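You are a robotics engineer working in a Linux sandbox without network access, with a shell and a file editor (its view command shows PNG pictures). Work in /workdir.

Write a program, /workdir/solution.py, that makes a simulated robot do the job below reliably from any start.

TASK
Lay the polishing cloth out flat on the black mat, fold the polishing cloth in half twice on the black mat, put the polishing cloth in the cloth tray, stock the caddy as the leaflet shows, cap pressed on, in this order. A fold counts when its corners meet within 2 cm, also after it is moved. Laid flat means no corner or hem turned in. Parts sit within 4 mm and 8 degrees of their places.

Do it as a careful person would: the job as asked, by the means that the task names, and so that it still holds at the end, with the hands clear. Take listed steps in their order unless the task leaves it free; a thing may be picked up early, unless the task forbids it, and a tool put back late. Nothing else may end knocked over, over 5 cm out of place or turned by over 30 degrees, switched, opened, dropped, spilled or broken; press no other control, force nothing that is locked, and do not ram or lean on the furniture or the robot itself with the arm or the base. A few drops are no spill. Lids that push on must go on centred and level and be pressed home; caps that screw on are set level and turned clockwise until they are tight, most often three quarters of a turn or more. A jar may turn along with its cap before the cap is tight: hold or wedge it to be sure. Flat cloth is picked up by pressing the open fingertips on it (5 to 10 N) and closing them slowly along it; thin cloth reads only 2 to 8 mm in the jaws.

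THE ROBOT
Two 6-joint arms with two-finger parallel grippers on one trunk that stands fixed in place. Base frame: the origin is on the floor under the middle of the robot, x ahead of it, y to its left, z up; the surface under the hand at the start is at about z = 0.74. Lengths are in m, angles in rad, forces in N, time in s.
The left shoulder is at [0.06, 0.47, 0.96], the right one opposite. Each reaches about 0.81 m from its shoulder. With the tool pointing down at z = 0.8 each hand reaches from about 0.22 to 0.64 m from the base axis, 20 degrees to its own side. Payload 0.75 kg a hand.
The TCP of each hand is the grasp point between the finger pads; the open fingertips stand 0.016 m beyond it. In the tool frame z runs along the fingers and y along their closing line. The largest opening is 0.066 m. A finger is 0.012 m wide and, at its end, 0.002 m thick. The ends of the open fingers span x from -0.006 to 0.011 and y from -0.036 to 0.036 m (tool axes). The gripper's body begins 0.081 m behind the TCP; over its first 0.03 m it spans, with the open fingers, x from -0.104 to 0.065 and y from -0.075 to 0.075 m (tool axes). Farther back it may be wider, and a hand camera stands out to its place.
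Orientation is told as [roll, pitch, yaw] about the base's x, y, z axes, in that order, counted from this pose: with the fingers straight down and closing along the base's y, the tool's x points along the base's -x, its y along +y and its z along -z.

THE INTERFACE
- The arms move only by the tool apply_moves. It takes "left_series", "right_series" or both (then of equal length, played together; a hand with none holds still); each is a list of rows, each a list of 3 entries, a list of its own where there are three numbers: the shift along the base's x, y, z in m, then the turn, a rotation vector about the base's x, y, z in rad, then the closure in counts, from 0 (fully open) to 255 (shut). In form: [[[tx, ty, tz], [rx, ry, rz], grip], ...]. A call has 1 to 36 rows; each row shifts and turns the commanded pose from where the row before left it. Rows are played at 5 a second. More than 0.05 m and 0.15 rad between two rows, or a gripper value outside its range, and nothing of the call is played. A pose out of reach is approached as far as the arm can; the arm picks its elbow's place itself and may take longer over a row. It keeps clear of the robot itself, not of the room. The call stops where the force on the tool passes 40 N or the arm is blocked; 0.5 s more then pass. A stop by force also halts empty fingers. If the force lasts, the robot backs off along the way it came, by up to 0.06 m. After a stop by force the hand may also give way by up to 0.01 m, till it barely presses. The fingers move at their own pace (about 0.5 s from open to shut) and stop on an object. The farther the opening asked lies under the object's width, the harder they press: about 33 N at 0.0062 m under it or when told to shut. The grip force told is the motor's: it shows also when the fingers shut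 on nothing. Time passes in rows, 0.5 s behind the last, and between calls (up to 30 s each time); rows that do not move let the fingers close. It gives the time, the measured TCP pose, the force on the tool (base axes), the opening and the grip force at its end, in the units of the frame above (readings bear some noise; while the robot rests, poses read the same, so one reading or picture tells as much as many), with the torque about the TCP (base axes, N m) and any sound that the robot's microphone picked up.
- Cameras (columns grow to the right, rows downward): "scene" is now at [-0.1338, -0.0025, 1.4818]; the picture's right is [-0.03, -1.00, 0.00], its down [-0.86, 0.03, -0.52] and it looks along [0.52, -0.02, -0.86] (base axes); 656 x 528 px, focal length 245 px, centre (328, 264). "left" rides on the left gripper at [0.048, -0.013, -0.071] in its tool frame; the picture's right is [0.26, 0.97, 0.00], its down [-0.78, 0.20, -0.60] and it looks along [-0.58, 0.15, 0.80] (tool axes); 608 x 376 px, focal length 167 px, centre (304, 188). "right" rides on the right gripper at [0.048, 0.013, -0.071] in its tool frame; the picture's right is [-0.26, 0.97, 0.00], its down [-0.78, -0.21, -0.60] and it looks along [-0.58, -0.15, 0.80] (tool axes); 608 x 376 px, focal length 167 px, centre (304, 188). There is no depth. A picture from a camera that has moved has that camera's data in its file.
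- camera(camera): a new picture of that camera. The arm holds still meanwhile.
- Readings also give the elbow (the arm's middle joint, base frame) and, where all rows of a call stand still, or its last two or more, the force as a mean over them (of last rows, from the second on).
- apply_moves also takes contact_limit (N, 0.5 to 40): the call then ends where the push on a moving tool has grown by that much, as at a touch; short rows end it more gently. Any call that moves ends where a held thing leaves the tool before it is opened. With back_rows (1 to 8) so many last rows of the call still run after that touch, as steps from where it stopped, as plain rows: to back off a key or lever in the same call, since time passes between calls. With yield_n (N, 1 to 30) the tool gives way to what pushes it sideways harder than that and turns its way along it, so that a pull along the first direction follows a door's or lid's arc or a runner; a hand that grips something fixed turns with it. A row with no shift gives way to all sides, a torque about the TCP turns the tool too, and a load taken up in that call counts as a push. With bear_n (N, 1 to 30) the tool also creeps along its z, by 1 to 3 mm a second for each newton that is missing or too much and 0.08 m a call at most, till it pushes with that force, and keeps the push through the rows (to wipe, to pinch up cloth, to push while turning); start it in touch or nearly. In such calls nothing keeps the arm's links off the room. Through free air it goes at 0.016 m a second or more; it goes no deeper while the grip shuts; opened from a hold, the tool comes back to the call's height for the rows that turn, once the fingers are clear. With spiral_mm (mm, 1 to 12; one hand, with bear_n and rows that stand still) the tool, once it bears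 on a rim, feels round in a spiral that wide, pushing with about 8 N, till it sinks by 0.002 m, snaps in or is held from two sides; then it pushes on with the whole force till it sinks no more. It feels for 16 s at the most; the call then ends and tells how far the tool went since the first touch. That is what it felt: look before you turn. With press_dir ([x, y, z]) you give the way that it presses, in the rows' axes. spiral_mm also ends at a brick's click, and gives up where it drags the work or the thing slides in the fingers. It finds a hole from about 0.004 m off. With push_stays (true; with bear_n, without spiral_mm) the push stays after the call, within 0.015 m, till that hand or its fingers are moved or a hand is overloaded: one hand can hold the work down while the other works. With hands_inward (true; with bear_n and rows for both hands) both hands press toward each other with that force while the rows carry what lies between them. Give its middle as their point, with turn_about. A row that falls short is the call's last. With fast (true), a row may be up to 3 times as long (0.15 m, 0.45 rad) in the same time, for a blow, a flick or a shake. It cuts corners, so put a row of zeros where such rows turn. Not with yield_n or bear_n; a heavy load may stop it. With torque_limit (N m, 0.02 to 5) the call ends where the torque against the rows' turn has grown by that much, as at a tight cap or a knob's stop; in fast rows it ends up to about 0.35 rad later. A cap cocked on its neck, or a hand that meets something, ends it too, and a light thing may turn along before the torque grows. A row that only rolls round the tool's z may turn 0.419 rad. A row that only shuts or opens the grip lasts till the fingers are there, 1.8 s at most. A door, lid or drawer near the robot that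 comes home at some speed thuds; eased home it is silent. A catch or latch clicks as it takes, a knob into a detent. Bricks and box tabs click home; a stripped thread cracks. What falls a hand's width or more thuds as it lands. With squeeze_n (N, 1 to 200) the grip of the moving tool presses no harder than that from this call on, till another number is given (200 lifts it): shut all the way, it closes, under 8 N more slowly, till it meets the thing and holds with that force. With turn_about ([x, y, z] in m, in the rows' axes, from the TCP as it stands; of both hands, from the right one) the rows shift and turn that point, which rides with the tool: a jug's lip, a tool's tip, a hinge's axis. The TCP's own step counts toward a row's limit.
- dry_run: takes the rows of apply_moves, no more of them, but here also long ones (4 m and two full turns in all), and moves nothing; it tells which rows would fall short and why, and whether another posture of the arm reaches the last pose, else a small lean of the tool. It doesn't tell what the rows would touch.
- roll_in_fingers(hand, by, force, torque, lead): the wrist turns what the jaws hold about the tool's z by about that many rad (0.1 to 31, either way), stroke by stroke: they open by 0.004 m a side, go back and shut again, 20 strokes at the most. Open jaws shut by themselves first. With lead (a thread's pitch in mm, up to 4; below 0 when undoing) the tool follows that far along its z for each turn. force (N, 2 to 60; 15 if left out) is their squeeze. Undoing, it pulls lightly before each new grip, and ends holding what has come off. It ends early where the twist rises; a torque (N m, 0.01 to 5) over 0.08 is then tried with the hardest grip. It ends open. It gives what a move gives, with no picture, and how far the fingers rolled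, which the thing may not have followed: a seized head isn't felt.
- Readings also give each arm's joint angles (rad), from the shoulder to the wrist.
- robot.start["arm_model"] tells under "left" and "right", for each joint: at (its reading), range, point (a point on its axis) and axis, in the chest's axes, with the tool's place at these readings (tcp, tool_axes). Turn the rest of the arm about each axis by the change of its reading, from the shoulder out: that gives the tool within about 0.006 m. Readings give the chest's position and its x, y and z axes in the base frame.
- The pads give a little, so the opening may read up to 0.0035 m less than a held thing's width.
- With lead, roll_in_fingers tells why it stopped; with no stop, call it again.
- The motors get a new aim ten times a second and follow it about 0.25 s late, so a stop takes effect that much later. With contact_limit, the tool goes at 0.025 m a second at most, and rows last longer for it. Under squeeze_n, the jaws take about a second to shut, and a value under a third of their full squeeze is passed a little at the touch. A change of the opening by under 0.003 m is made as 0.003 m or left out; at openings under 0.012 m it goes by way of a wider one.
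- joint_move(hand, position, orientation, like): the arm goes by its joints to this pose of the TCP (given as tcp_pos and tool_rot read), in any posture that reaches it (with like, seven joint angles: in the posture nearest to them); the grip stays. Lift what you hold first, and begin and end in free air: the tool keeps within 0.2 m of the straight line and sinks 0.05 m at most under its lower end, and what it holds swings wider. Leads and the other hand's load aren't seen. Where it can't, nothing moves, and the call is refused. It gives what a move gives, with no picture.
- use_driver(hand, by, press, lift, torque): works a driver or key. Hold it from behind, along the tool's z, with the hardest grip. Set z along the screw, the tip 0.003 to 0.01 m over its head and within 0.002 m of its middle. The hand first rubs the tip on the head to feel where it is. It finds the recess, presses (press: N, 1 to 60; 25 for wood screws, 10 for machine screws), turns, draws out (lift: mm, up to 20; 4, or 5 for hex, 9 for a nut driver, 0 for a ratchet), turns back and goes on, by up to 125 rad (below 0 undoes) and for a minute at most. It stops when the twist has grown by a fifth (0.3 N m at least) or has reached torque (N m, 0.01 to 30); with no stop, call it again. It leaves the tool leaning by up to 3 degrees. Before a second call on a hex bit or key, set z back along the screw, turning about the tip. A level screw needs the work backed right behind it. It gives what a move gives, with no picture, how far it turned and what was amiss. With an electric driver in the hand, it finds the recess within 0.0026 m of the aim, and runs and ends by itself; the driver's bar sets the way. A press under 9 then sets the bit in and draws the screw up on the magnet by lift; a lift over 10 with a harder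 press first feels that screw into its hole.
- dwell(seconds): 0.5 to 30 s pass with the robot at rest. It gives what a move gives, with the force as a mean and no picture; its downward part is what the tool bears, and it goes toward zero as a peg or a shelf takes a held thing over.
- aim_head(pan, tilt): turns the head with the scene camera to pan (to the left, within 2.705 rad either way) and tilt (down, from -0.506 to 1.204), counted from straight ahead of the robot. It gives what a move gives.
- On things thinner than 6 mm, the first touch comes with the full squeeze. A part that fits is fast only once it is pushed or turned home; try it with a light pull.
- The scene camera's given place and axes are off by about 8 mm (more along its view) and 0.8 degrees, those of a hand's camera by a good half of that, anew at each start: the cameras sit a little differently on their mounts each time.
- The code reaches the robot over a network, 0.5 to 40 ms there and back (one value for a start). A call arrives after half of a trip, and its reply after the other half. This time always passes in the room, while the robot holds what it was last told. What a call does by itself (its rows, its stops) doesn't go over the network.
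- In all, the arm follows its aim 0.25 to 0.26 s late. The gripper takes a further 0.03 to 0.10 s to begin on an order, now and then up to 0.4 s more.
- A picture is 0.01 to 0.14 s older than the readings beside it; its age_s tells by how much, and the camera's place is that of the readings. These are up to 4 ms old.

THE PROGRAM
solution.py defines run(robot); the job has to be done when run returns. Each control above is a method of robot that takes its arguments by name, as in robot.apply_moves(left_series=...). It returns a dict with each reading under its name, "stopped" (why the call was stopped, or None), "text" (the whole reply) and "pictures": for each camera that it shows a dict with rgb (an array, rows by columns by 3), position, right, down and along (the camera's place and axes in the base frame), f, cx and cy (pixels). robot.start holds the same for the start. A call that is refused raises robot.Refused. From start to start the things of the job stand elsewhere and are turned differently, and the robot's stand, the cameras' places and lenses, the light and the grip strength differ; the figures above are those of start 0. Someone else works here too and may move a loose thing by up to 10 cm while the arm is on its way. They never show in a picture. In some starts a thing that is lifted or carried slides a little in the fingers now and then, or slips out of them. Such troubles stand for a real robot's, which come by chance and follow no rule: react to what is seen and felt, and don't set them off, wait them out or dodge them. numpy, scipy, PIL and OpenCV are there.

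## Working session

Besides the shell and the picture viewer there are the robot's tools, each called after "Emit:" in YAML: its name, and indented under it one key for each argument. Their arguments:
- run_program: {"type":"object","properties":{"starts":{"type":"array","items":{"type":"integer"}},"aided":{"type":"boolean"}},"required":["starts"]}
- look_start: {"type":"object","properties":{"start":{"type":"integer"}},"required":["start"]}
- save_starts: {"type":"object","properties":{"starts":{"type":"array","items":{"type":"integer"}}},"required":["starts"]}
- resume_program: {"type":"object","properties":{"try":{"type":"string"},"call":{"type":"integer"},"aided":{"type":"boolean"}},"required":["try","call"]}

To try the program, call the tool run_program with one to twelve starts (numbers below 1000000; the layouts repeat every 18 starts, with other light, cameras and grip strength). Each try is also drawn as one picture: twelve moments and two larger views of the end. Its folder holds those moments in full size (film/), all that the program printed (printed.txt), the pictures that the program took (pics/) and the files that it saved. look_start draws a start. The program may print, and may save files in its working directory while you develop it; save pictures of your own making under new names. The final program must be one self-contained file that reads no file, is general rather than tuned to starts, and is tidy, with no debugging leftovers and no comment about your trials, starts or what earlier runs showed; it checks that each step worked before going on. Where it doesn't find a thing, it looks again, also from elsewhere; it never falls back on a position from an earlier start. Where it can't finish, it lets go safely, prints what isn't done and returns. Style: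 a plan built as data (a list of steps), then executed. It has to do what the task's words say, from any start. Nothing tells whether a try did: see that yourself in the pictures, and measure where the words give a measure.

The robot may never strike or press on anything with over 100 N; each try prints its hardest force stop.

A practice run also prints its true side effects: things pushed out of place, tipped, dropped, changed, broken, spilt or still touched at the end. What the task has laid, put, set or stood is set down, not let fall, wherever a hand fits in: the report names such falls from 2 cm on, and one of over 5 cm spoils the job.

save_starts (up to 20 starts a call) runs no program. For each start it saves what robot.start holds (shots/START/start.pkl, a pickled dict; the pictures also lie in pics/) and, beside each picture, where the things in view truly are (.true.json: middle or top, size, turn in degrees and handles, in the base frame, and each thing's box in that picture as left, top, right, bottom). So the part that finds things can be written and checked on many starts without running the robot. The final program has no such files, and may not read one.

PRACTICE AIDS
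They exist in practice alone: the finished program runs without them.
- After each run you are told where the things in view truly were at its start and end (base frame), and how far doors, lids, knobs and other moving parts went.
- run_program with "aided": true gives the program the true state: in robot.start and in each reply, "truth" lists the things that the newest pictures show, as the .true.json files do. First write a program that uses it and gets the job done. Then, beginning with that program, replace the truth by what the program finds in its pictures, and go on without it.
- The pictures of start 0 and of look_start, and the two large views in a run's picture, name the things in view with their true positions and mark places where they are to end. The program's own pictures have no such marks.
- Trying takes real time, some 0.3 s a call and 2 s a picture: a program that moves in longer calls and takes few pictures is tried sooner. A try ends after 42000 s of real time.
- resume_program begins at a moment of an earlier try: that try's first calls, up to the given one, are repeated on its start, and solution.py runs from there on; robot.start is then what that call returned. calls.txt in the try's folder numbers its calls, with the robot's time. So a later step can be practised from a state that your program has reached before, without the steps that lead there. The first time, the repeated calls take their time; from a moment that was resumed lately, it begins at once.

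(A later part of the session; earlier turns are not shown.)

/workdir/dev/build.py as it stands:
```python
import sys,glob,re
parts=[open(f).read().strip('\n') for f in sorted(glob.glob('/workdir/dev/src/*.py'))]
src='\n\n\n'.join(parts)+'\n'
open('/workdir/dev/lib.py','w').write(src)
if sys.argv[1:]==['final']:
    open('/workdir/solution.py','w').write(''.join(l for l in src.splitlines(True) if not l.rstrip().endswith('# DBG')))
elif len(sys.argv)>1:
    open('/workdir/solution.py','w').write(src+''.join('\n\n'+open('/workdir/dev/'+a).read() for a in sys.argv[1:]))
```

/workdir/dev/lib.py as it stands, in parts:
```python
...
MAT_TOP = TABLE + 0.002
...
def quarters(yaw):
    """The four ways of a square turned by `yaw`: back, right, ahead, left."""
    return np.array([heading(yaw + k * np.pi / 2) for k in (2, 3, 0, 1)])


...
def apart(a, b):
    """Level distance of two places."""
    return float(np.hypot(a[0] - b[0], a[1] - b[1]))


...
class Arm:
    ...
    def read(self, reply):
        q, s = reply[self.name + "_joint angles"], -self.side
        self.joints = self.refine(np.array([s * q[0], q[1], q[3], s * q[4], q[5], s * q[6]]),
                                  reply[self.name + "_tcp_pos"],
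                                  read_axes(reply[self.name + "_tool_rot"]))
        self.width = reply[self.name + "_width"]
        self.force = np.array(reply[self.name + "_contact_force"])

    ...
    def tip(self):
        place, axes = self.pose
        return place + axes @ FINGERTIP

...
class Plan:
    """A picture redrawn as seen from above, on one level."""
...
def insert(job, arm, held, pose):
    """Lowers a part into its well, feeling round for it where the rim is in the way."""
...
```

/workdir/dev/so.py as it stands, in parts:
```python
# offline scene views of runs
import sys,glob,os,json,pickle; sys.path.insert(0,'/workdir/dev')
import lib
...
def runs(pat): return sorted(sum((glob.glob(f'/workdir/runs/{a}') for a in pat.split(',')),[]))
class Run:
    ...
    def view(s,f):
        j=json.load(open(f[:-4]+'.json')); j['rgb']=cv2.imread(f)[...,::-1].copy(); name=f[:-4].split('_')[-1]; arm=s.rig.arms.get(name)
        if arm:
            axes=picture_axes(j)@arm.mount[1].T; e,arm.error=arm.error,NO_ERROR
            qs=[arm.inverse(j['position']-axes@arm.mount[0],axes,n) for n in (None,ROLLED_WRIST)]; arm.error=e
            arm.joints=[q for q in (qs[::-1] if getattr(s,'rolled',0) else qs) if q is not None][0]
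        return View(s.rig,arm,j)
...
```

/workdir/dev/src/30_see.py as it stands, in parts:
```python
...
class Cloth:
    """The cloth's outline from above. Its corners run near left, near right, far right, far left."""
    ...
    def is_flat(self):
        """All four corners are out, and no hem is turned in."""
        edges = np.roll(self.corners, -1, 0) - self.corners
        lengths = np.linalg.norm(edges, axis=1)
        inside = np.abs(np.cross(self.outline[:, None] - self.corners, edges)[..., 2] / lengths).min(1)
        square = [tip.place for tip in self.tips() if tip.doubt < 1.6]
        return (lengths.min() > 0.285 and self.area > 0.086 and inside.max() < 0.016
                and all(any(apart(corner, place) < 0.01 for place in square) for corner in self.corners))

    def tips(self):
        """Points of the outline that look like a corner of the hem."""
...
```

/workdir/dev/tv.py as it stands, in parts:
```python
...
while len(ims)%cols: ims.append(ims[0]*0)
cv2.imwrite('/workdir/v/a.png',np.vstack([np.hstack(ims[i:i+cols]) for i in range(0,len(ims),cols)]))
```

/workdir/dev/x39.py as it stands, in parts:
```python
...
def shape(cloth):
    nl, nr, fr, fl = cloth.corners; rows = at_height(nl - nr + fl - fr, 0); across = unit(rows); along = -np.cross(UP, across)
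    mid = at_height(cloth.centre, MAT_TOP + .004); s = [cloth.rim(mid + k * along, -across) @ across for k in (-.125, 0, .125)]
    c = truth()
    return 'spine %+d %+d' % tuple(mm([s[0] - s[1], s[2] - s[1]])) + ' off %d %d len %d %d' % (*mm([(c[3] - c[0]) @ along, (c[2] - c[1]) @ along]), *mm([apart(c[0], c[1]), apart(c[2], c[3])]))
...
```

Emit:
run_program:
  starts: [467,468,470,471,472,473,485,486,488,491]
  aided: true

```text
start 467: the program ran to its end; ended at 901 s after 546 calls; force stops 0; side effects: none; picture: runs/129_start467/film.png
truly, at the start (base frame, m): polishing cloth middle [0.363, 0.294, 0.754], its own corners [[0.311, 0.366, 0.741], [0.277, 0.201, 0.745], [0.458, 0.208, 0.755], [0.456, 0.375, 0.741]], 37% lying open; black mat top [0.455, -0.05, 0.742], turned -90.0 degrees; cloth tray top [0.405, -0.427, 0.744], turned -105.0 degrees; cleaning caddy middle [0.559, 0.204, 0.757], turned 107.0 degrees; dropper bottle middle [0.753, -0.406, 0.78], turned -103.0 degrees; dust blower middle [0.599, -0.289, 0.797], turned 49.0 degrees; swab tube middle [0.665, -0.5, 0.78], turned 71.0 degrees; dropper cap middle [0.749, -0.347, 0.75], turned 21.0 degrees; cloth tray middle [0.405, -0.427, 0.752], turned -105.0 degrees
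truly, at the end (base frame, m): polishing cloth middle [0.432, -0.053, 0.744], its own corners [[0.261, 0.084, 0.743], [0.298, -0.214, 0.745], [0.564, -0.129, 0.743], [0.559, 0.111, 0.743]], 99% lying open; black mat top [0.455, -0.05, 0.742], turned -90.0 degrees; cloth tray top [0.405, -0.427, 0.744], turned -105.0 degrees; cleaning caddy middle [0.558, 0.203, 0.757], turned 108.0 degrees; dropper bottle middle [0.575, 0.153, 0.794], turned -88.0 degrees; dust blower middle [0.556, 0.208, 0.811], turned 96.0 degrees; swab tube middle [0.541, 0.259, 0.793], turned 73.0 degrees; dropper cap middle [0.749, -0.347, 0.75], turned 21.0 degrees; cloth tray middle [0.405, -0.427, 0.752], turned -105.0 degrees
Could not lay the cloth out flat: the cloth does not lie flat.
Could not lay the cloth out flat: the cloth does not lie flat.
   [call 384 stopped: stopped in row 10 (left hand): it sank and bears again, or is held from two sides; the commanded pose is now the measured one]
Looking again for the dropper cap: no hand can take the dropper cap where it is.
Looking again for the dropper cap: no hand can take the dropper cap where it is.
Looking again for the dropper cap: no hand can take the dropper cap where it is.
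Looking again for the dropper cap: no hand can take the dropper cap where it is.
Looking again for the dropper cap: no hand can take the dropper cap where it is.
Looking again for the dropper cap: no hand can take the dropper cap where it is.
Looking again for the dropper cap: no hand can take the dropper cap where it is.
Looking again for the dropper cap: no hand can take the dropper cap where it is.
Could not press the cap on: the dropper cap is not in its place.
V0 | FAIL@193 | FAIL@343 | SPIRAL [1, -1, -1] | FAIL@442 | END ttle[1, 0, 2]  cap[175, -500, -76] t90 ower[-1, 1, 2] tube[1, 0, 1] | ['lay the cloth out flat', 'make room for folding', 'fold the cloth in half', 'turn the halved cloth', 'fold the cloth in half again', 'put the cloth in the tray', 'press the cap on']

start 468: the program ran to its end; ended at 891 s after 602 calls; force stops 0; side effects: none; picture: runs/129_start468/film.png
truly, at the start (base frame, m): polishing cloth middle [0.363, 0.294, 0.754], its own corners [[0.311, 0.366, 0.741], [0.277, 0.201, 0.745], [0.458, 0.208, 0.755], [0.456, 0.375, 0.741]], 37% lying open; black mat top [0.455, -0.05, 0.742], turned -90.0 degrees; cloth tray top [0.365, -0.395, 0.744], turned -90.0 degrees; cleaning caddy middle [0.516, 0.227, 0.757], turned -81.0 degrees; dropper bottle middle [0.533, -0.288, 0.78], turned 96.0 degrees; dust blower middle [0.644, -0.338, 0.797], turned 45.0 degrees; swab tube middle [0.545, -0.378, 0.78], turned -37.0 degrees; dropper cap middle [0.367, -0.574, 0.75], turned 5.0 degrees; cloth tray middle [0.365, -0.395, 0.752], turned -90.0 degrees
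truly, at the end (base frame, m): polishing cloth middle [0.383, -0.393, 0.75], its own corners [[0.335, -0.31, 0.759], [0.322, -0.312, 0.745], [0.321, -0.31, 0.751], [0.332, -0.308, 0.751]], 27% lying open; black mat top [0.455, -0.05, 0.742], turned -90.0 degrees; cloth tray top [0.365, -0.395, 0.744], turned -90.0 degrees; cleaning caddy middle [0.513, 0.234, 0.756], turned -81.0 degrees; dropper bottle middle [0.505, 0.285, 0.792], turned 97.0 degrees; dust blower middle [0.512, 0.23, 0.809], turned 61.0 degrees; swab tube middle [0.521, 0.177, 0.792], turned -36.0 degrees; dropper cap middle [0.505, 0.285, 0.826], turned 180.0 degrees; cloth tray middle [0.365, -0.395, 0.752], turned -90.0 degrees
V0 | r297/292 | r297/296 | r297/302 | r304/294 | flat8 | turn@198 4,3 | t1/3 | t-1/3 | dz-2.4 | s0.9 | t-8/4 | dz-2.9 | s0.0 | f2@335 x 0 5 13 y 2 -2 -19 W26 | w9.4 | tray@367 x -1 10 13 y 2 4 2 W19 | END ttle[0, -1, 0]  cap[0, -1, 0] ower[-2, 0, 0] tube[-1, 1, 0] | []

start 470: the program ran to its end; ended at 955 s after 625 calls; force stops 0; side effects: none; picture: runs/129_start470/film.png
truly, at the start (base frame, m): polishing cloth middle [0.363, 0.294, 0.754], its own corners [[0.311, 0.366, 0.741], [0.277, 0.201, 0.745], [0.458, 0.208, 0.755], [0.456, 0.375, 0.741]], 37% lying open; black mat top [0.455, -0.05, 0.742], turned -90.0 degrees; cloth tray top [0.396, -0.436, 0.744], turned -90.0 degrees; cleaning caddy middle [0.557, 0.181, 0.757], turned -103.0 degrees; dropper bottle middle [0.67, -0.318, 0.78], turned 177.0 degrees; dust blower middle [0.609, -0.573, 0.797], turned 76.0 degrees; swab tube middle [0.404, -0.581, 0.78], turned -71.0 degrees; dropper cap middle [0.636, -0.372, 0.75], turned -178.0 degrees; cloth tray middle [0.396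, -0.436, 0.752], turned -90.0 degrees
truly, at the end (base frame, m): polishing cloth middle [0.404, -0.436, 0.75], its own corners [[0.333, -0.363, 0.751], [0.335, -0.369, 0.745], [0.33, -0.365, 0.748], [0.332, -0.36, 0.749]], 26% lying open; black mat top [0.455, -0.05, 0.742], turned -90.0 degrees; cloth tray top [0.396, -0.436, 0.744], turned -90.0 degrees; cleaning caddy middle [0.602, 0.241, 0.756], turned -92.0 degrees; dropper bottle middle [0.604, 0.294, 0.792], turned 165.0 degrees; dust blower middle [0.602, 0.237, 0.809], turned 176.0 degrees; swab tube middle [0.6, 0.183, 0.792], turned -40.0 degrees; dropper cap middle [0.604, 0.294, 0.826], turned 11.0 degrees; cloth tray middle [0.396, -0.436, 0.752], turned -90.0 degrees
   [call 320 stopped: stopped in row 7 (left hand): the arm was blocked; the commanded pose is now the measured one]
Could not put the caddy back: a hand struck something.
Could not put the caddy back: a place is out of the left arm's reach.
Looking again for the dropper bottle: a part slipped out of the fingers.
Looking again for the dropper cap: the dropper cap is not where it was.
V0 | r298/292 | r302/295 | r303/297 | r301/295 | flat7 | turn@193 4,6 | t-5/6 | dz-1.6 | s0.0 | f2@272 x 3 6 9 y 6 4 -4 W12 | w3.6 | tray@304 x -5 -3 -2 y 4 9 6 W10 | FAIL@322 | FAIL@342 | END ttle[0, 0, 0]  cap[0, 0, 0] ower[0, 0, 0] tube[0, 1, 0] | ['put the caddy back']

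start 471: the program ran to its end; ended at 694 s after 469 calls; force stops 0; side effects: none; picture: runs/129_start471/film.png
truly, at the start (base frame, m): polishing cloth middle [0.396, 0.272, 0.743], its own corners [[0.224, 0.409, 0.741], [0.261, 0.109, 0.743], [0.56, 0.15, 0.751], [0.527, 0.436, 0.741]], 100% lying open; black mat top [0.455, -0.05, 0.742], turned -90.0 degrees; cloth tray top [0.388, -0.415, 0.744], turned -90.0 degrees; cleaning caddy middle [0.555, 0.283, 0.756], turned -100.0 degrees; dropper bottle middle [0.709, -0.347, 0.78], turned -117.0 degrees; dust blower middle [0.411, -0.589, 0.797], turned 131.0 degrees; swab tube middle [0.656, -0.523, 0.78], turned -160.0 degrees; dropper cap middle [0.55, -0.29, 0.75], turned 29.0 degrees; cloth tray middle [0.388, -0.415, 0.752], turned -90.0 degrees
truly, at the end (base frame, m): polishing cloth middle [0.401, -0.411, 0.749], its own corners [[0.333, -0.335, 0.75], [0.334, -0.333, 0.745], [0.334, -0.333, 0.747], [0.338, -0.335, 0.749]], 26% lying open; black mat top [0.455, -0.05, 0.742], turned -90.0 degrees; cloth tray top [0.388, -0.415, 0.744], turned -90.0 degrees; cleaning caddy middle [0.555, 0.283, 0.756], turned -100.0 degrees; dropper bottle middle [0.565, 0.336, 0.792], turned -88.0 degrees; dust blower middle [0.554, 0.279, 0.809], turned 41.0 degrees; swab tube middle [0.544, 0.226, 0.792], turned -160.0 degrees; dropper cap middle [0.565, 0.336, 0.826], turned -16.0 degrees; cloth tray middle [0.388, -0.415, 0.752], turned -90.0 degrees
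V0 | r300/301 | flat4 | turn@132 5,3 | t-5/8 | dz-3.0 | s0.0 | f2@220 x 0 -2 0 y 2 -1 -8 W11 | w9.8 | tray@252 x 0 4 -1 y 0 -2 -2 W6 | END ttle[1, 1, 0]  cap[1, 1, 0] ower[0, 0, 0] tube[-1, 1, 0] | []

start 472: the program ran to its end; ended at 737 s after 502 calls; force stops 0; side effects: none; picture: runs/129_start472/film.png
truly, at the start (base frame, m): polishing cloth middle [0.359, 0.364, 0.74], its own corners [[0.184, 0.476, 0.708], [0.245, 0.184, 0.741], [0.538, 0.256, 0.742], [0.463, 0.548, 0.741]], 100% lying open; black mat top [0.455, -0.05, 0.742], turned -90.0 degrees; cloth tray top [0.405, -0.406, 0.744], turned -100.0 degrees; cleaning caddy middle [0.551, 0.295, 0.756], turned 95.0 degrees; dropper bottle middle [0.582, -0.495, 0.78], turned 120.0 degrees; dust blower middle [0.616, -0.421, 0.797], turned -32.0 degrees; swab tube middle [0.551, -0.568, 0.78], turned 48.0 degrees; dropper cap middle [0.608, -0.346, 0.75], turned 62.0 degrees; cloth tray middle [0.405, -0.406, 0.752], turned -100.0 degrees
truly, at the end (base frame, m): polishing cloth middle [0.416, -0.403, 0.749], its own corners [[0.364, -0.316, 0.751], [0.364, -0.316, 0.745], [0.364, -0.315, 0.747], [0.368, -0.315, 0.749]], 26% lying open; black mat top [0.455, -0.05, 0.742], turned -90.0 degrees; cloth tray top [0.405, -0.406, 0.744], turned -100.0 degrees; cleaning caddy middle [0.551, 0.295, 0.756], turned 95.0 degrees; dropper bottle middle [0.555, 0.242, 0.792], turned 119.0 degrees; dust blower middle [0.55, 0.298, 0.809], turned -16.0 degrees; swab tube middle [0.545, 0.352, 0.792], turned 77.0 degrees; dropper cap middle [0.555, 0.242, 0.826], turned 149.0 degrees; cloth tray middle [0.405, -0.406, 0.752], turned -100.0 degrees
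V0 | r300/301 | flat4 | turn@155 4,5 | t-3/6 | dz-1.7 | s0.1 | f2@231 x 4 5 10 y 2 -1 -11 W16 | w11.4 | tray@261 x 0 4 0 y 1 1 0 W6 | END ttle[-1, 0, 0]  cap[-1, 0, 0] ower[-1, -1, 0] tube[-1, -1, 0] | []

start 473: the program ran to its end; ended at 840 s after 556 calls; force stops 0; side effects: none; picture: runs/129_start473/film.png
truly, at the start (base frame, m): polishing cloth middle [0.409, 0.319, 0.741], its own corners [[0.254, 0.477, 0.741], [0.251, 0.175, 0.741], [0.555, 0.167, 0.742], [0.558, 0.467, 0.741]], 100% lying open; black mat top [0.455, -0.05, 0.742], turned -90.0 degrees; cloth tray top [0.38, -0.397, 0.744], turned -94.0 degrees; cleaning caddy middle [0.594, 0.324, 0.756], turned 98.0 degrees; dropper bottle middle [0.705, -0.269, 0.78], turned 14.0 degrees; dust blower middle [0.714, -0.375, 0.797], turned 174.0 degrees; swab tube middle [0.567, -0.531, 0.78], turned 108.0 degrees; dropper cap middle [0.612, -0.306, 0.75], turned 33.0 degrees; cloth tray middle [0.38, -0.397, 0.752], turned -94.0 degrees
truly, at the end (base frame, m): polishing cloth middle [0.383, -0.4, 0.749], its own corners [[0.321, -0.32, 0.751], [0.323, -0.318, 0.745], [0.325, -0.313, 0.748], [0.326, -0.32, 0.749]], 27% lying open; black mat top [0.455, -0.05, 0.742], turned -90.0 degrees; cloth tray top [0.38, -0.397, 0.744], turned -94.0 degrees; cleaning caddy middle [0.594, 0.324, 0.756], turned 98.0 degrees; dropper bottle middle [0.602, 0.271, 0.792], turned 59.0 degrees; dust blower middle [0.593, 0.328, 0.809], turned 120.0 degrees; swab tube middle [0.585, 0.381, 0.792], turned 115.0 degrees; dropper cap middle [0.602, 0.271, 0.826], turned 130.0 degrees; cloth tray middle [0.38, -0.397, 0.752], turned -94.0 degrees
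Looking again for the dust blower: a part slipped out of the fingers.
V0 | r286/305 | r302/306 | flat4 | turn@136 6,5 | t-5/7 | dz-2.5 | s0.0 | f2@220 x 5 -5 5 y -1 -3 -7 W11 | w7.6 | tray@250 x 2 3 -2 y 5 -2 -2 W9 | END ttle[1, -1, 0]  cap[1, -1, 0] ower[0, 0, 0] tube[-1, -1, 0] | []

start 485: the program ran to its end; ended at 887 s after 560 calls; force stops 0; side effects: none; picture: runs/129_start485/film.png
truly, at the start (base frame, m): polishing cloth middle [0.363, 0.294, 0.754], its own corners [[0.311, 0.366, 0.741], [0.277, 0.201, 0.745], [0.458, 0.208, 0.755], [0.456, 0.375, 0.741]], 37% lying open; black mat top [0.455, -0.05, 0.742], turned -90.0 degrees; cloth tray top [0.405, -0.427, 0.744], turned -105.0 degrees; cleaning caddy middle [0.559, 0.204, 0.757], turned 107.0 degrees; dropper bottle middle [0.753, -0.406, 0.78], turned -103.0 degrees; dust blower middle [0.599, -0.289, 0.797], turned 49.0 degrees; swab tube middle [0.665, -0.5, 0.78], turned 71.0 degrees; dropper cap middle [0.749, -0.347, 0.75], turned 21.0 degrees; cloth tray middle [0.405, -0.427, 0.752], turned -105.0 degrees
truly, at the end (base frame, m): polishing cloth middle [0.392, -0.435, 0.75], its own corners [[0.352, -0.344, 0.751], [0.341, -0.348, 0.745], [0.339, -0.345, 0.75], [0.352, -0.345, 0.749]], 27% lying open; black mat top [0.455, -0.05, 0.742], turned -90.0 degrees; cloth tray top [0.405, -0.427, 0.744], turned -105.0 degrees; cleaning caddy middle [0.57, 0.235, 0.756], turned 104.0 degrees; dropper bottle middle [0.581, 0.183, 0.792], turned -102.0 degrees; dust blower middle [0.569, 0.239, 0.809], turned 94.0 degrees; swab tube middle [0.556, 0.291, 0.792], turned 70.0 degrees; dropper cap middle [0.581, 0.183, 0.826], turned 93.0 degrees; cloth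 tray middle [0.405, -0.427, 0.752], turned -105.0 degrees
Looking again for the dropper cap: the cap is not where it was.
   [call 547 stopped: stopped in row 10 (left hand): it sank and bears again, or is held from two sides; the commanded pose is now the measured one]
V0 | r295/295 | r301/300 | flat7 | turn@181 5,3 | t-1/7 | dz-1.7 | s0.0 | f2@264 x 3 7 10 y 1 -9 -15 W19 | w7.8 | tray@294 x -2 11 11 y 3 3 4 W13 | SPIRAL [1, -1, -2] | SPIRAL [1, -2, 0] | END ttle[-2, -1, 0]  cap[-2, -1, 0] ower[0, 0, 0] tube[0, -1, 0] | []

start 486: the program ran to its end; ended at 913 s after 591 calls; force stops 0; side effects: none; picture: runs/129_start486/film.png
truly, at the start (base frame, m): polishing cloth middle [0.363, 0.294, 0.754], its own corners [[0.311, 0.366, 0.741], [0.277, 0.201, 0.745], [0.458, 0.208, 0.755], [0.456, 0.375, 0.741]], 37% lying open; black mat top [0.455, -0.05, 0.742], turned -90.0 degrees; cloth tray top [0.365, -0.395, 0.744], turned -90.0 degrees; cleaning caddy middle [0.516, 0.227, 0.757], turned -81.0 degrees; dropper bottle middle [0.533, -0.288, 0.78], turned 96.0 degrees; dust blower middle [0.644, -0.338, 0.797], turned 45.0 degrees; swab tube middle [0.545, -0.378, 0.78], turned -37.0 degrees; dropper cap middle [0.367, -0.574, 0.75], turned 5.0 degrees; cloth tray middle [0.365, -0.395, 0.752], turned -90.0 degrees
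truly, at the end (base frame, m): polishing cloth middle [0.376, -0.399, 0.749], its own corners [[0.307, -0.321, 0.752], [0.304, -0.326, 0.745], [0.306, -0.324, 0.749], [0.311, -0.324, 0.75]], 26% lying open; black mat top [0.455, -0.05, 0.742], turned -90.0 degrees; cloth tray top [0.365, -0.395, 0.744], turned -90.0 degrees; cleaning caddy middle [0.541, 0.235, 0.756], turned -77.0 degrees; dropper bottle middle [0.529, 0.287, 0.792], turned 94.0 degrees; dust blower middle [0.542, 0.232, 0.809], turned 60.0 degrees; swab tube middle [0.554, 0.179, 0.792], turned -31.0 degrees; dropper cap middle [0.529, 0.287, 0.826], turned 178.0 degrees; cloth tray middle [0.365, -0.395, 0.752], turned -90.0 degrees
Could not make room for folding: the caddy is not in the fingers.
Could not fold the cloth in half: the fingers did not get the cloth's middle.
V0 | r297/298 | r304/301 | flat5 | FAIL@110 | FAIL@157 | r303/296 | r300/298 | r299/299 | flat9 | turn@245 5,5 | t-1/8 | dz-2.1 | s0.0 | f2@326 x 4 3 5 y -2 -2 -8 W11 | w8.4 | tray@356 x 2 7 3 y 2 2 5 W9 | SPIRAL [2, -2, -2] | SPIRAL [1, -1, -2] | END ttle[0, 1, 0]  cap[0, 1, 0] ower[0, 1, 0] tube[0, 1, 0] | []

start 488: the program ran to its end; ended at 983 s after 639 calls; force stops 0; side effects: none; picture: runs/129_start488/film.png
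truly, at the start (base frame, m): polishing cloth middle [0.363, 0.294, 0.754], its own corners [[0.311, 0.366, 0.741], [0.277, 0.201, 0.745], [0.458, 0.208, 0.755], [0.456, 0.375, 0.741]], 37% lying open; black mat top [0.455, -0.05, 0.742], turned -90.0 degrees; cloth tray top [0.396, -0.436, 0.744], turned -90.0 degrees; cleaning caddy middle [0.557, 0.181, 0.757], turned -103.0 degrees; dropper bottle middle [0.67, -0.318, 0.78], turned 177.0 degrees; dust blower middle [0.609, -0.573, 0.797], turned 76.0 degrees; swab tube middle [0.404, -0.581, 0.78], turned -71.0 degrees; dropper cap middle [0.636, -0.372, 0.75], turned -178.0 degrees; cloth tray middle [0.396, -0.436, 0.752], turned -90.0 degrees
truly, at the end (base frame, m): polishing cloth middle [0.407, -0.428, 0.75], its own corners [[0.35, -0.35, 0.752], [0.339, -0.35, 0.745], [0.339, -0.35, 0.75], [0.349, -0.352, 0.75]], 26% lying open; black mat top [0.455, -0.05, 0.742], turned -90.0 degrees; cloth tray top [0.396, -0.436, 0.744], turned -90.0 degrees; cleaning caddy middle [0.555, 0.178, 0.757], turned -103.0 degrees; dropper bottle middle [0.568, 0.23, 0.792], turned 175.0 degrees; dust blower middle [0.555, 0.175, 0.811], turned -134.0 degrees; swab tube middle [0.542, 0.122, 0.795], turned -41.0 degrees; dropper cap middle [0.568, 0.23, 0.826], turned 151.0 degrees; cloth tray middle [0.396, -0.436, 0.752], turned -90.0 degrees
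Could not fold the cloth in half: the fingers did not get the cloth's middle.
V0 | r292/296 | r298/302 | r306/291 | r299/304 | flat10 | FAIL@196 | r298/285 | r305/286 | r299/296 | r300/295 | flat15 | turn@299 6,3 | t-1/7 | dz-2.7 | s0.0 | f2@383 x 2 2 5 y 2 -6 -11 W13 | w10.2 | tray@410 x 0 10 11 y 0 -2 0 W13 | END ttle[1, 1, 0]  cap[1, 1, 0] ower[1, 1, 2] tube[0, 1, 3] | []

start 491: the program ran to its end; ended at 1072 s after 661 calls; force stops 0; side effects: none; picture: runs/129_start491/film.png
truly, at the start (base frame, m): polishing cloth middle [0.409, 0.319, 0.741], its own corners [[0.254, 0.477, 0.741], [0.251, 0.175, 0.741], [0.555, 0.167, 0.742], [0.558, 0.467, 0.741]], 100% lying open; black mat top [0.455, -0.05, 0.742], turned -90.0 degrees; cloth tray top [0.38, -0.397, 0.744], turned -94.0 degrees; cleaning caddy middle [0.594, 0.324, 0.756], turned 98.0 degrees; dropper bottle middle [0.705, -0.269, 0.78], turned 14.0 degrees; dust blower middle [0.714, -0.375, 0.797], turned 174.0 degrees; swab tube middle [0.567, -0.531, 0.78], turned 108.0 degrees; dropper cap middle [0.612, -0.306, 0.75], turned 33.0 degrees; cloth tray middle [0.38, -0.397, 0.752], turned -94.0 degrees
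truly, at the end (base frame, m): polishing cloth middle [0.391, -0.399, 0.749], its own corners [[0.322, -0.326, 0.75], [0.333, -0.312, 0.745], [0.337, -0.313, 0.747], [0.33, -0.324, 0.749]], 27% lying open; black mat top [0.455, -0.05, 0.742], turned -90.0 degrees; cloth tray top [0.38, -0.397, 0.744], turned -94.0 degrees; cleaning caddy middle [0.592, 0.326, 0.756], turned 99.0 degrees; dropper bottle middle [0.601, 0.273, 0.792], turned 60.0 degrees; dust blower middle [0.592, 0.334, 0.811], turned -110.0 degrees; swab tube middle [0.581, 0.383, 0.792], turned 109.0 degrees; dropper cap middle [0.601, 0.273, 0.826], turned 160.0 degrees; cloth tray middle [0.38, -0.397, 0.752], turned -94.0 degrees
Could not lay the cloth out flat: the cloth does not lie flat.
V0 | FAIL@208 | r304/291 | r303/300 | flat17 | turn@317 4,4 | t0/7 | dz-2.1 | s0.0 | f2@406 x 1 -9 -9 y -3 1 -1 W11 | w3.3 | tray@437 x 4 -3 -11 y -1 -12 -14 W20 | SPIRAL [2, -1, -3] | END ttle[1, -1, 0]  cap[1, -1, 0] ower[1, 4, 2] t9 tube[-2, -1, 0] | []
```

```bash
cd /workdir; cat dev/tv.py | head -30; cat > dev/lf.py <<'EOF'
# lay_flat sequence: lf.py RUN first count cols
import sys; sys.path.insert(0,'/workdir/dev')
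from so import *
R=Run(runs(sys.argv[1])[0]); a,n,cols=map(int,sys.argv[2:5]); tiles=[]
for f in R.scenes[a:a+n]:
    v=R.view(f); p=Plan(v,MAT_TOP,(0.19,-0.3),(0.7,0.5),0.002); im=np.ascontiguousarray(np.clip(p.rgb,0,255).astype(np.uint8)[::-1,::-1,::-1])
    cv2.putText(im,os.path.basename(f)[:3],(3,14),0,.5,(255,255,255),1); tiles.append(im)
while len(tiles)%cols: tiles.append(0*tiles[0])
cv2.imwrite('/workdir/v/a.png',np.vstack([np.hstack(tiles[i:i+cols]) for i in range(0,len(tiles),cols)]))
EOF
python3 dev/lf.py '129_*467' 2 20 4
```

```text
# tv.py RUN stage[,stage] cols half [tag]: top views centred on the cloth at the recorded stage ends
import sys,glob,json,os,cv2,pickle,numpy as np
run,stages,cols,half=sys.argv[1],sys.argv[2].split(','),int(sys.argv[3]),float(sys.argv[4]); ims=[]; N=1900//cols
for st in stages:
  for r in sorted(glob.glob(f'/workdir/runs/{run}')):
    if not os.path.exists(r+'/res.pkl'): continue
    rec=[x for x in pickle.load(open(r+'/res.pkl','rb')) if x['stage']==st.split(':')[0] and x['tag']==(st+':end').split(':')[1]]
    if not rec: continue
    calls=[l.split() for l in open(r+'/calls.txt') if l.split() and l.split()[0].isdigit()]
    pics=sorted(glob.glob(r+'/pics/*.png'),key=lambda f:int(os.path.basename(f).split('_')[0]))
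    n=sum(1 for c in calls if c[3].startswith('camera') and int(c[0])>rec[-1]['call']); f=pics[len(pics)-1-n]
    j=json.load(open(f[:-4]+'.json')); im=cv2.imread(f)
    def top(c,half,N):
        X,Y=np.meshgrid(np.linspace(c[0]+half,c[0]-half,N),np.linspace(c[1]+half,c[1]-half,N),indexing='ij'); P=np.dstack([X,Y,X*0+.747])-j['position']
        c3=P@np.array([j['right'],j['down'],j['along']]).T
        return cv2.remap(im,(c3[...,:2]/c3[...,2:]*j['f']+[j['cx']-.5,j['cy']-.5]).astype(np.float32),None,cv2.INTER_CUBIC),X,Y
    o,X,Y=top(rec[-1]['c'].mean(0),.25,100); o=o.astype(float); m=(o[...,1]>.64*o[...,2])&(o[...,1]<1.08*o[...,2])&(o[...,0]<.47*o[...,1])&(o[...,2]>60)
    o=top((np.median(X[m]),np.median(Y[m])),half,N)[0]; cv2.putText(o,r[-3:]+' '+st,(4,14),0,.45,(0,0,255),2); ims.append(o)
while len(ims)%cols: ims.append(ims[0]*0)
cv2.imwrite('/workdir/v/a.png',np.vstack([np.hstack(ims[i:i+cols]) for i in range(0,len(ims),cols)]))
```

View /workdir/v/a.png

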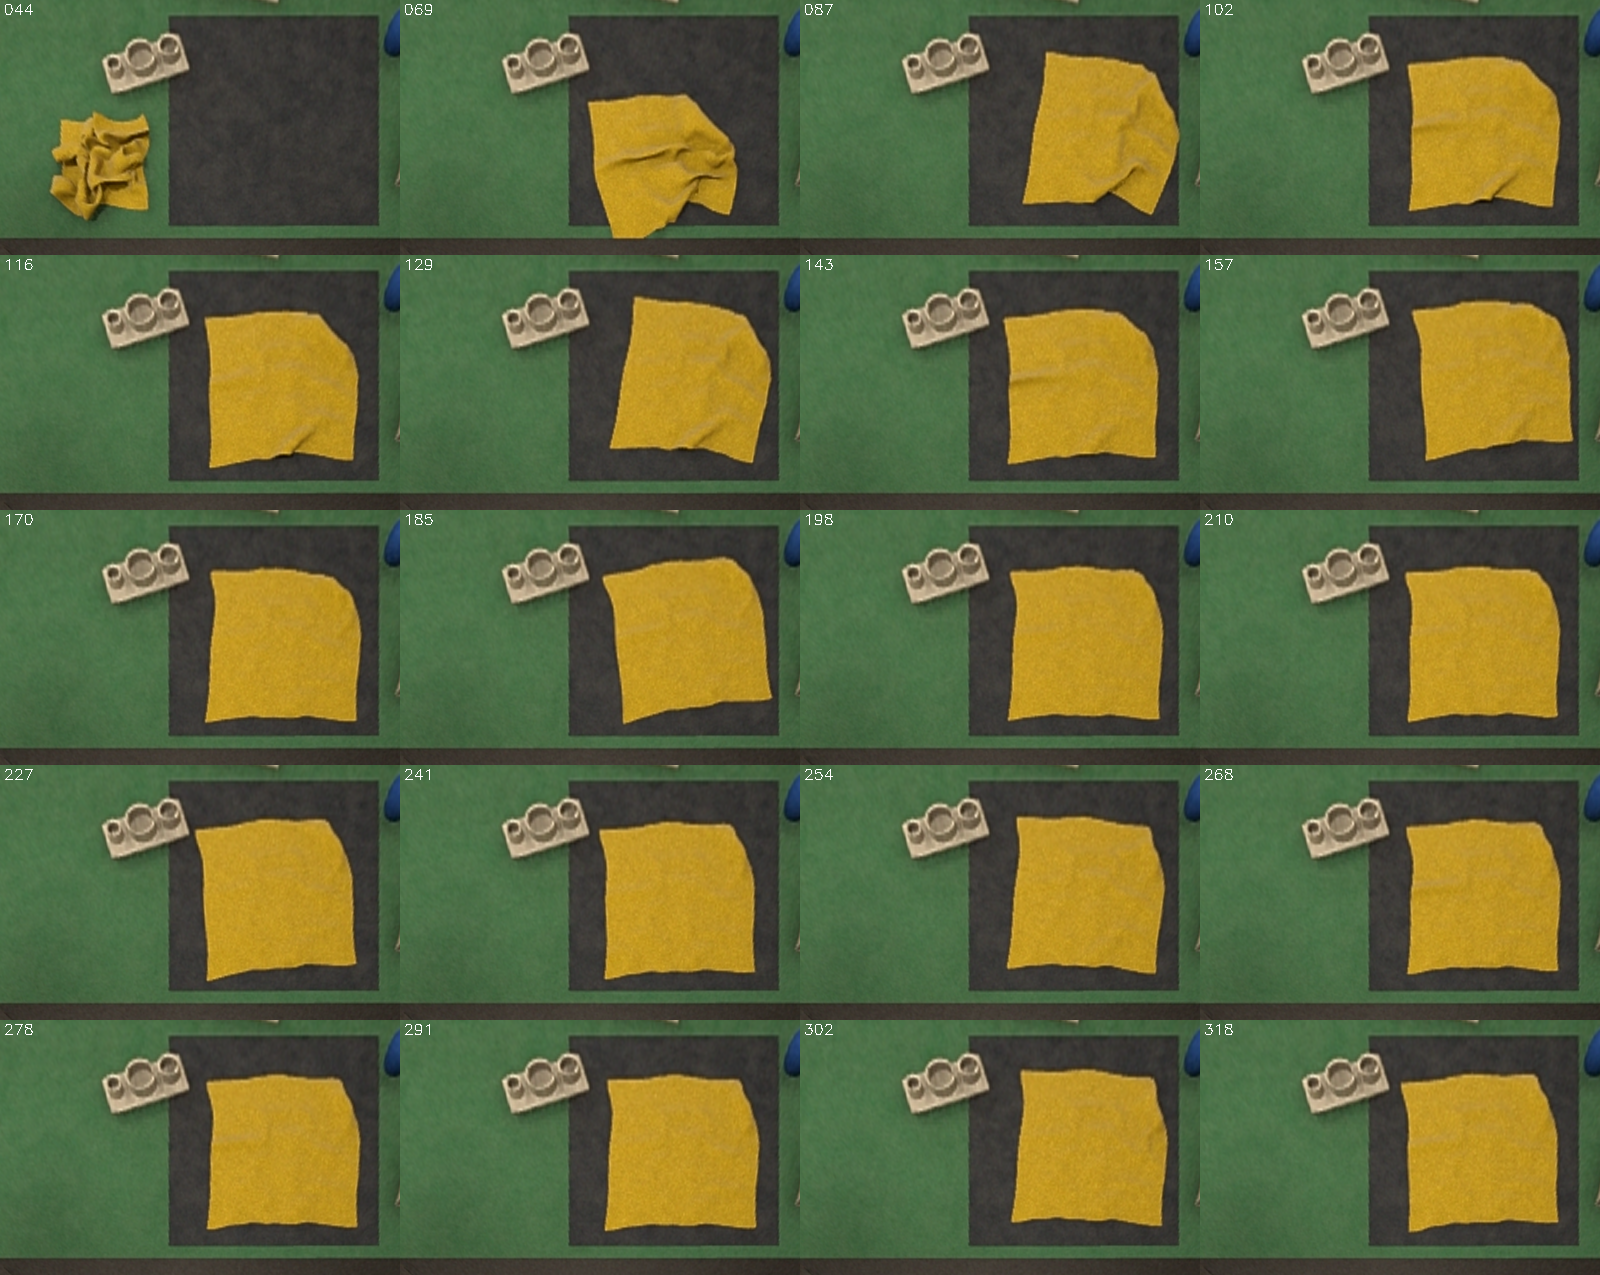

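```bash
cd /workdir; python3 dev/lf.py '129_*491' 2 16 4; cp v/a.png v/b.png; python3 dev/lf.py '129_*488' 2 20 5; python3 - <<'EOF'
import cv2,numpy as np
a,b=cv2.imread('/workdir/v/b.png'),cv2.imread('/workdir/v/a.png')
a=cv2.resize(a,None,fx=1,fy=1); b=cv2.resize(b,(1600,int(b.shape[0]*1600/b.shape[1])),interpolation=cv2.INTER_AREA)
cv2.imwrite('/workdir/v/a.png',np.vstack([a,b]))
EOF
```

```text
(no output)
```

View /workdir/v/a.png

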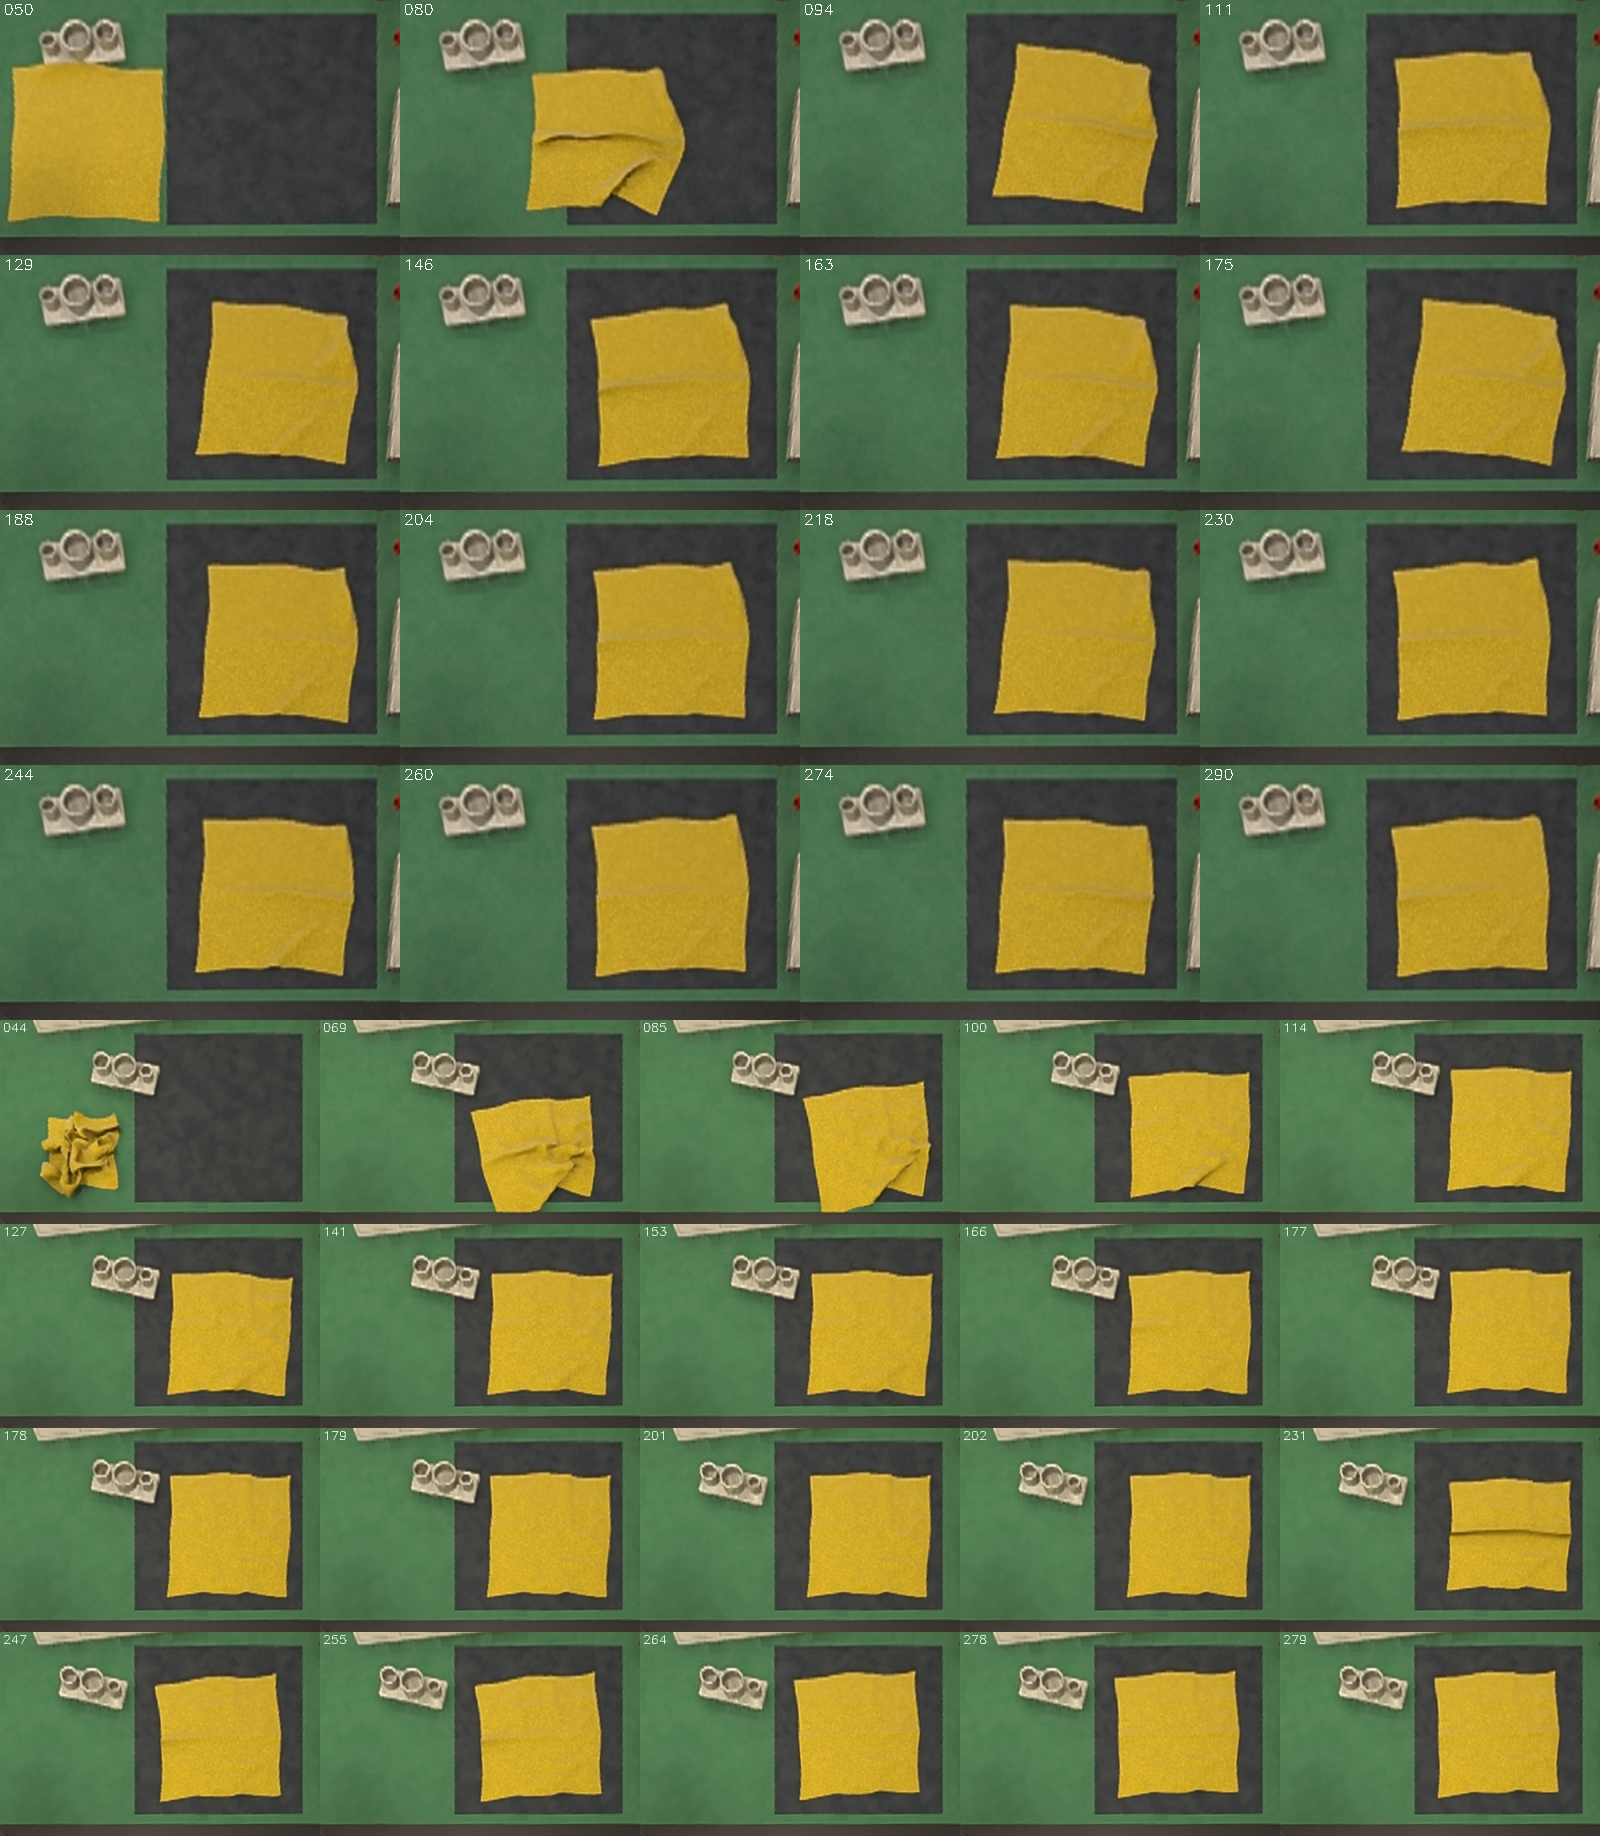

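```bash
cd /workdir; for r in 467 491; do grep camera runs/129_start$r/calls.txt | awk '{printf "%s ",$1}' | cut -c1-260; echo; ls runs/129_start$r/*.pkl; done; python3 - <<'EOF'
p='dev/src/30_see.py'; s=open(p).read()
s=s.replace('''        square = [tip.place for tip in self.tips() if tip.doubt < 1.6]
        return (lengths.min() > 0.285 and self.area > 0.086 and inside.max() < 0.016
                and all(any(apart(corner, place) < 0.01 for place in square) for corner in self.corners))
''','''        return lengths.min() > 0.285 and self.area > 0.086 and inside.max() < 0.016 and not self.turned_in()

    def turned_in(self):
        """Which corners of the outline are not the square corners of the hem."""
        square = [tip.place for tip in self.tips() if tip.doubt < 1.6]
        return [k for k, corner in enumerate(self.corners) if all(apart(corner, place) > 0.01 for place in square)]
''')
open(p,'w').write(s)
EOF
cat > dev/r16.py <<'EOF'
import sys; sys.path.insert(0,'/workdir/dev')
from so import *
for r in runs(sys.argv[1]):
    R=Run(r); out=[]
    for f in R.scenes[2:2+int(sys.argv[2])]:
        try: c=Cloth(R.view(f),R.room)
        except Failed: continue
        if c.area<.06 and out: 
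            if len(out)>2: break
        dg=quarters(c.yaw)+np.roll(quarters(c.yaw),1,0)
        L=np.linalg.norm(np.roll(c.corners,-1,0)-c.corners,axis=1)
        out.append('%s a%d %s%s L%d'%(os.path.basename(f)[:3],c.area*1e3,c.turned_in(),'F'*bool(c.is_flat),L.min()*1e3))
    print(R.name,' | '.join(out))
EOF
python3 dev/build.py; python3 dev/r16.py '129_*' 14
```

```text
3 6 7 10 11 14 15 18 19 22 23 26 27 30 31 34 35 37 38 39 58 72 84 96 107 119 132 144 158 170 181 197 210 222 235 245 258 269 284 295 306 318 332 347 351 356 370 390 394 396 400 402 406 408 412 414 418 420 424 426 430 432 436 438 442 445 449 454 471 490 494 496

runs/129_start467/res.pkl
runs/129_start467/state37.pkl
3 6 7 10 11 14 15 18 19 22 23 26 27 30 31 34 35 37 38 42 44 67 78 92 107 122 137 148 160 175 188 199 212 227 240 255 264 265 266 267 282 283 284 285 301 302 303 316 317 318 331 364 365 378 379 386 405 406 407 408 423 435 436 437 438 442 447 464 483 487 489 493

runs/129_start491/res.pkl
runs/129_start491/state265.pkl
runs/129_start491/state302.pkl
runs/129_start491/state317.pkl
runs/129_start491/state37.pkl
runs/129_start491/state406.pkl
runs/129_start491/state437.pkl
129_467 044 a33 [0] L157 | 069 a64 [2] L212 | 087 a75 [2] L221 | 102 a80 [2] L236 | 116 a81 [2] L225 | 129 a80 [2] L225 | 143 a82 [2] L245 | 157 a82 [2] L244 | 170 a84 [2] L260 | 185 a84 [2] L260 | 198 a85 [2] L264 | 210 a84 [2] L260 | 227 a85 [2] L261 | 241 a85 [2] L264
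129_468 044 a33 [0, 2] L156 | 069 a66 [0] L223 | 083 a85 [] L291 | 096 a86 []F L289 | 107 a87 []F L293 | 121 a87 []F L293 | 136 a88 [3] L289 | 149 a88 []F L292 | 150 a88 []F L291 | 151 a88 []F L292 | 173 a88 []F L292 | 174 a88 []F L295
129_470 044 a32 [0, 2] L154 | 075 a65 [] L233 | 088 a81 [] L274 | 106 a87 []F L292 | 117 a87 []F L293 | 131 a87 []F L294 | 148 a87 []F L294 | 149 a87 []F L296 | 150 a87 []F L294 | 172 a87 []F L294 | 173 a87 []F L296
129_471 044 a91 [] L285 | 064 a89 [3] L297 | 081 a88 []F L297 | 096 a89 []F L299 | 097 a89 []F L298 | 098 a89 []F L299 | 099 a89 []F L298
129_472 067 a85 [] L250 | 068 a85 [] L249 | 095 a76 [] L238 | 109 a88 []F L292 | 127 a88 []F L296 | 128 a88 []F L296 | 129 a88 []F L297 | 130 a88 []F L296
129_473 050 a91 []F L290 | 076 a78 [] L233 | 089 a87 []F L286 | 100 a89 []F L296 | 101 a89 []F L298 | 102 a89 []F L298 | 103 a89 []F L295
129_485 044 a31 [2] L153 | 068 a65 [] L218 | 082 a81 [] L249 | 100 a85 [] L290 | 113 a85 [] L290 | 126 a86 []F L295 | 137 a87 []F L296 | 138 a87 []F L296 | 139 a88 []F L297 | 157 a88 []F L296 | 158 a88 []F L297
129_486 044 a32 [2] L156 | 069 a69 [] L249 | 083 a85 [] L283 | 099 a87 []F L297 | 112 a88 []F L294 | 113 a88 []F L295 | 114 a88 []F L294 | 135 a88 []F L294 | 157 a88 []F L294 | 158 a88 []F L294 | 187 a85 [] L280 | 201 a88 []F L296 | 212 a88 []F L298 | 222 a88 []F L299
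129_488 044 a32 [2] L156 | 069 a70 [] L237 | 085 a80 [] L253 | 100 a85 [] L281 | 114 a87 [3] L288 | 127 a86 []F L288 | 141 a87 []F L290 | 153 a87 [] L289 | 166 a87 []F L291 | 177 a88 []F L294 | 178 a88 []F L295 | 179 a88 []F L295 | 201 a88 []F L295 | 202 a88 []F L295
129_491 050 a92 [3] L284 | 080 a75 [] L252 | 094 a84 [] L261 | 111 a85 [] L261 | 129 a85 [] L260 | 146 a85 [] L267 | 163 a85 [2] L263 | 175 a85 [2] L263 | 188 a86 [] L266 | 204 a86 [] L270 | 218 a86 [] L276 | 230 a87 [] L282 | 244 a86 [] L280 | 260 a88 [] L283
```

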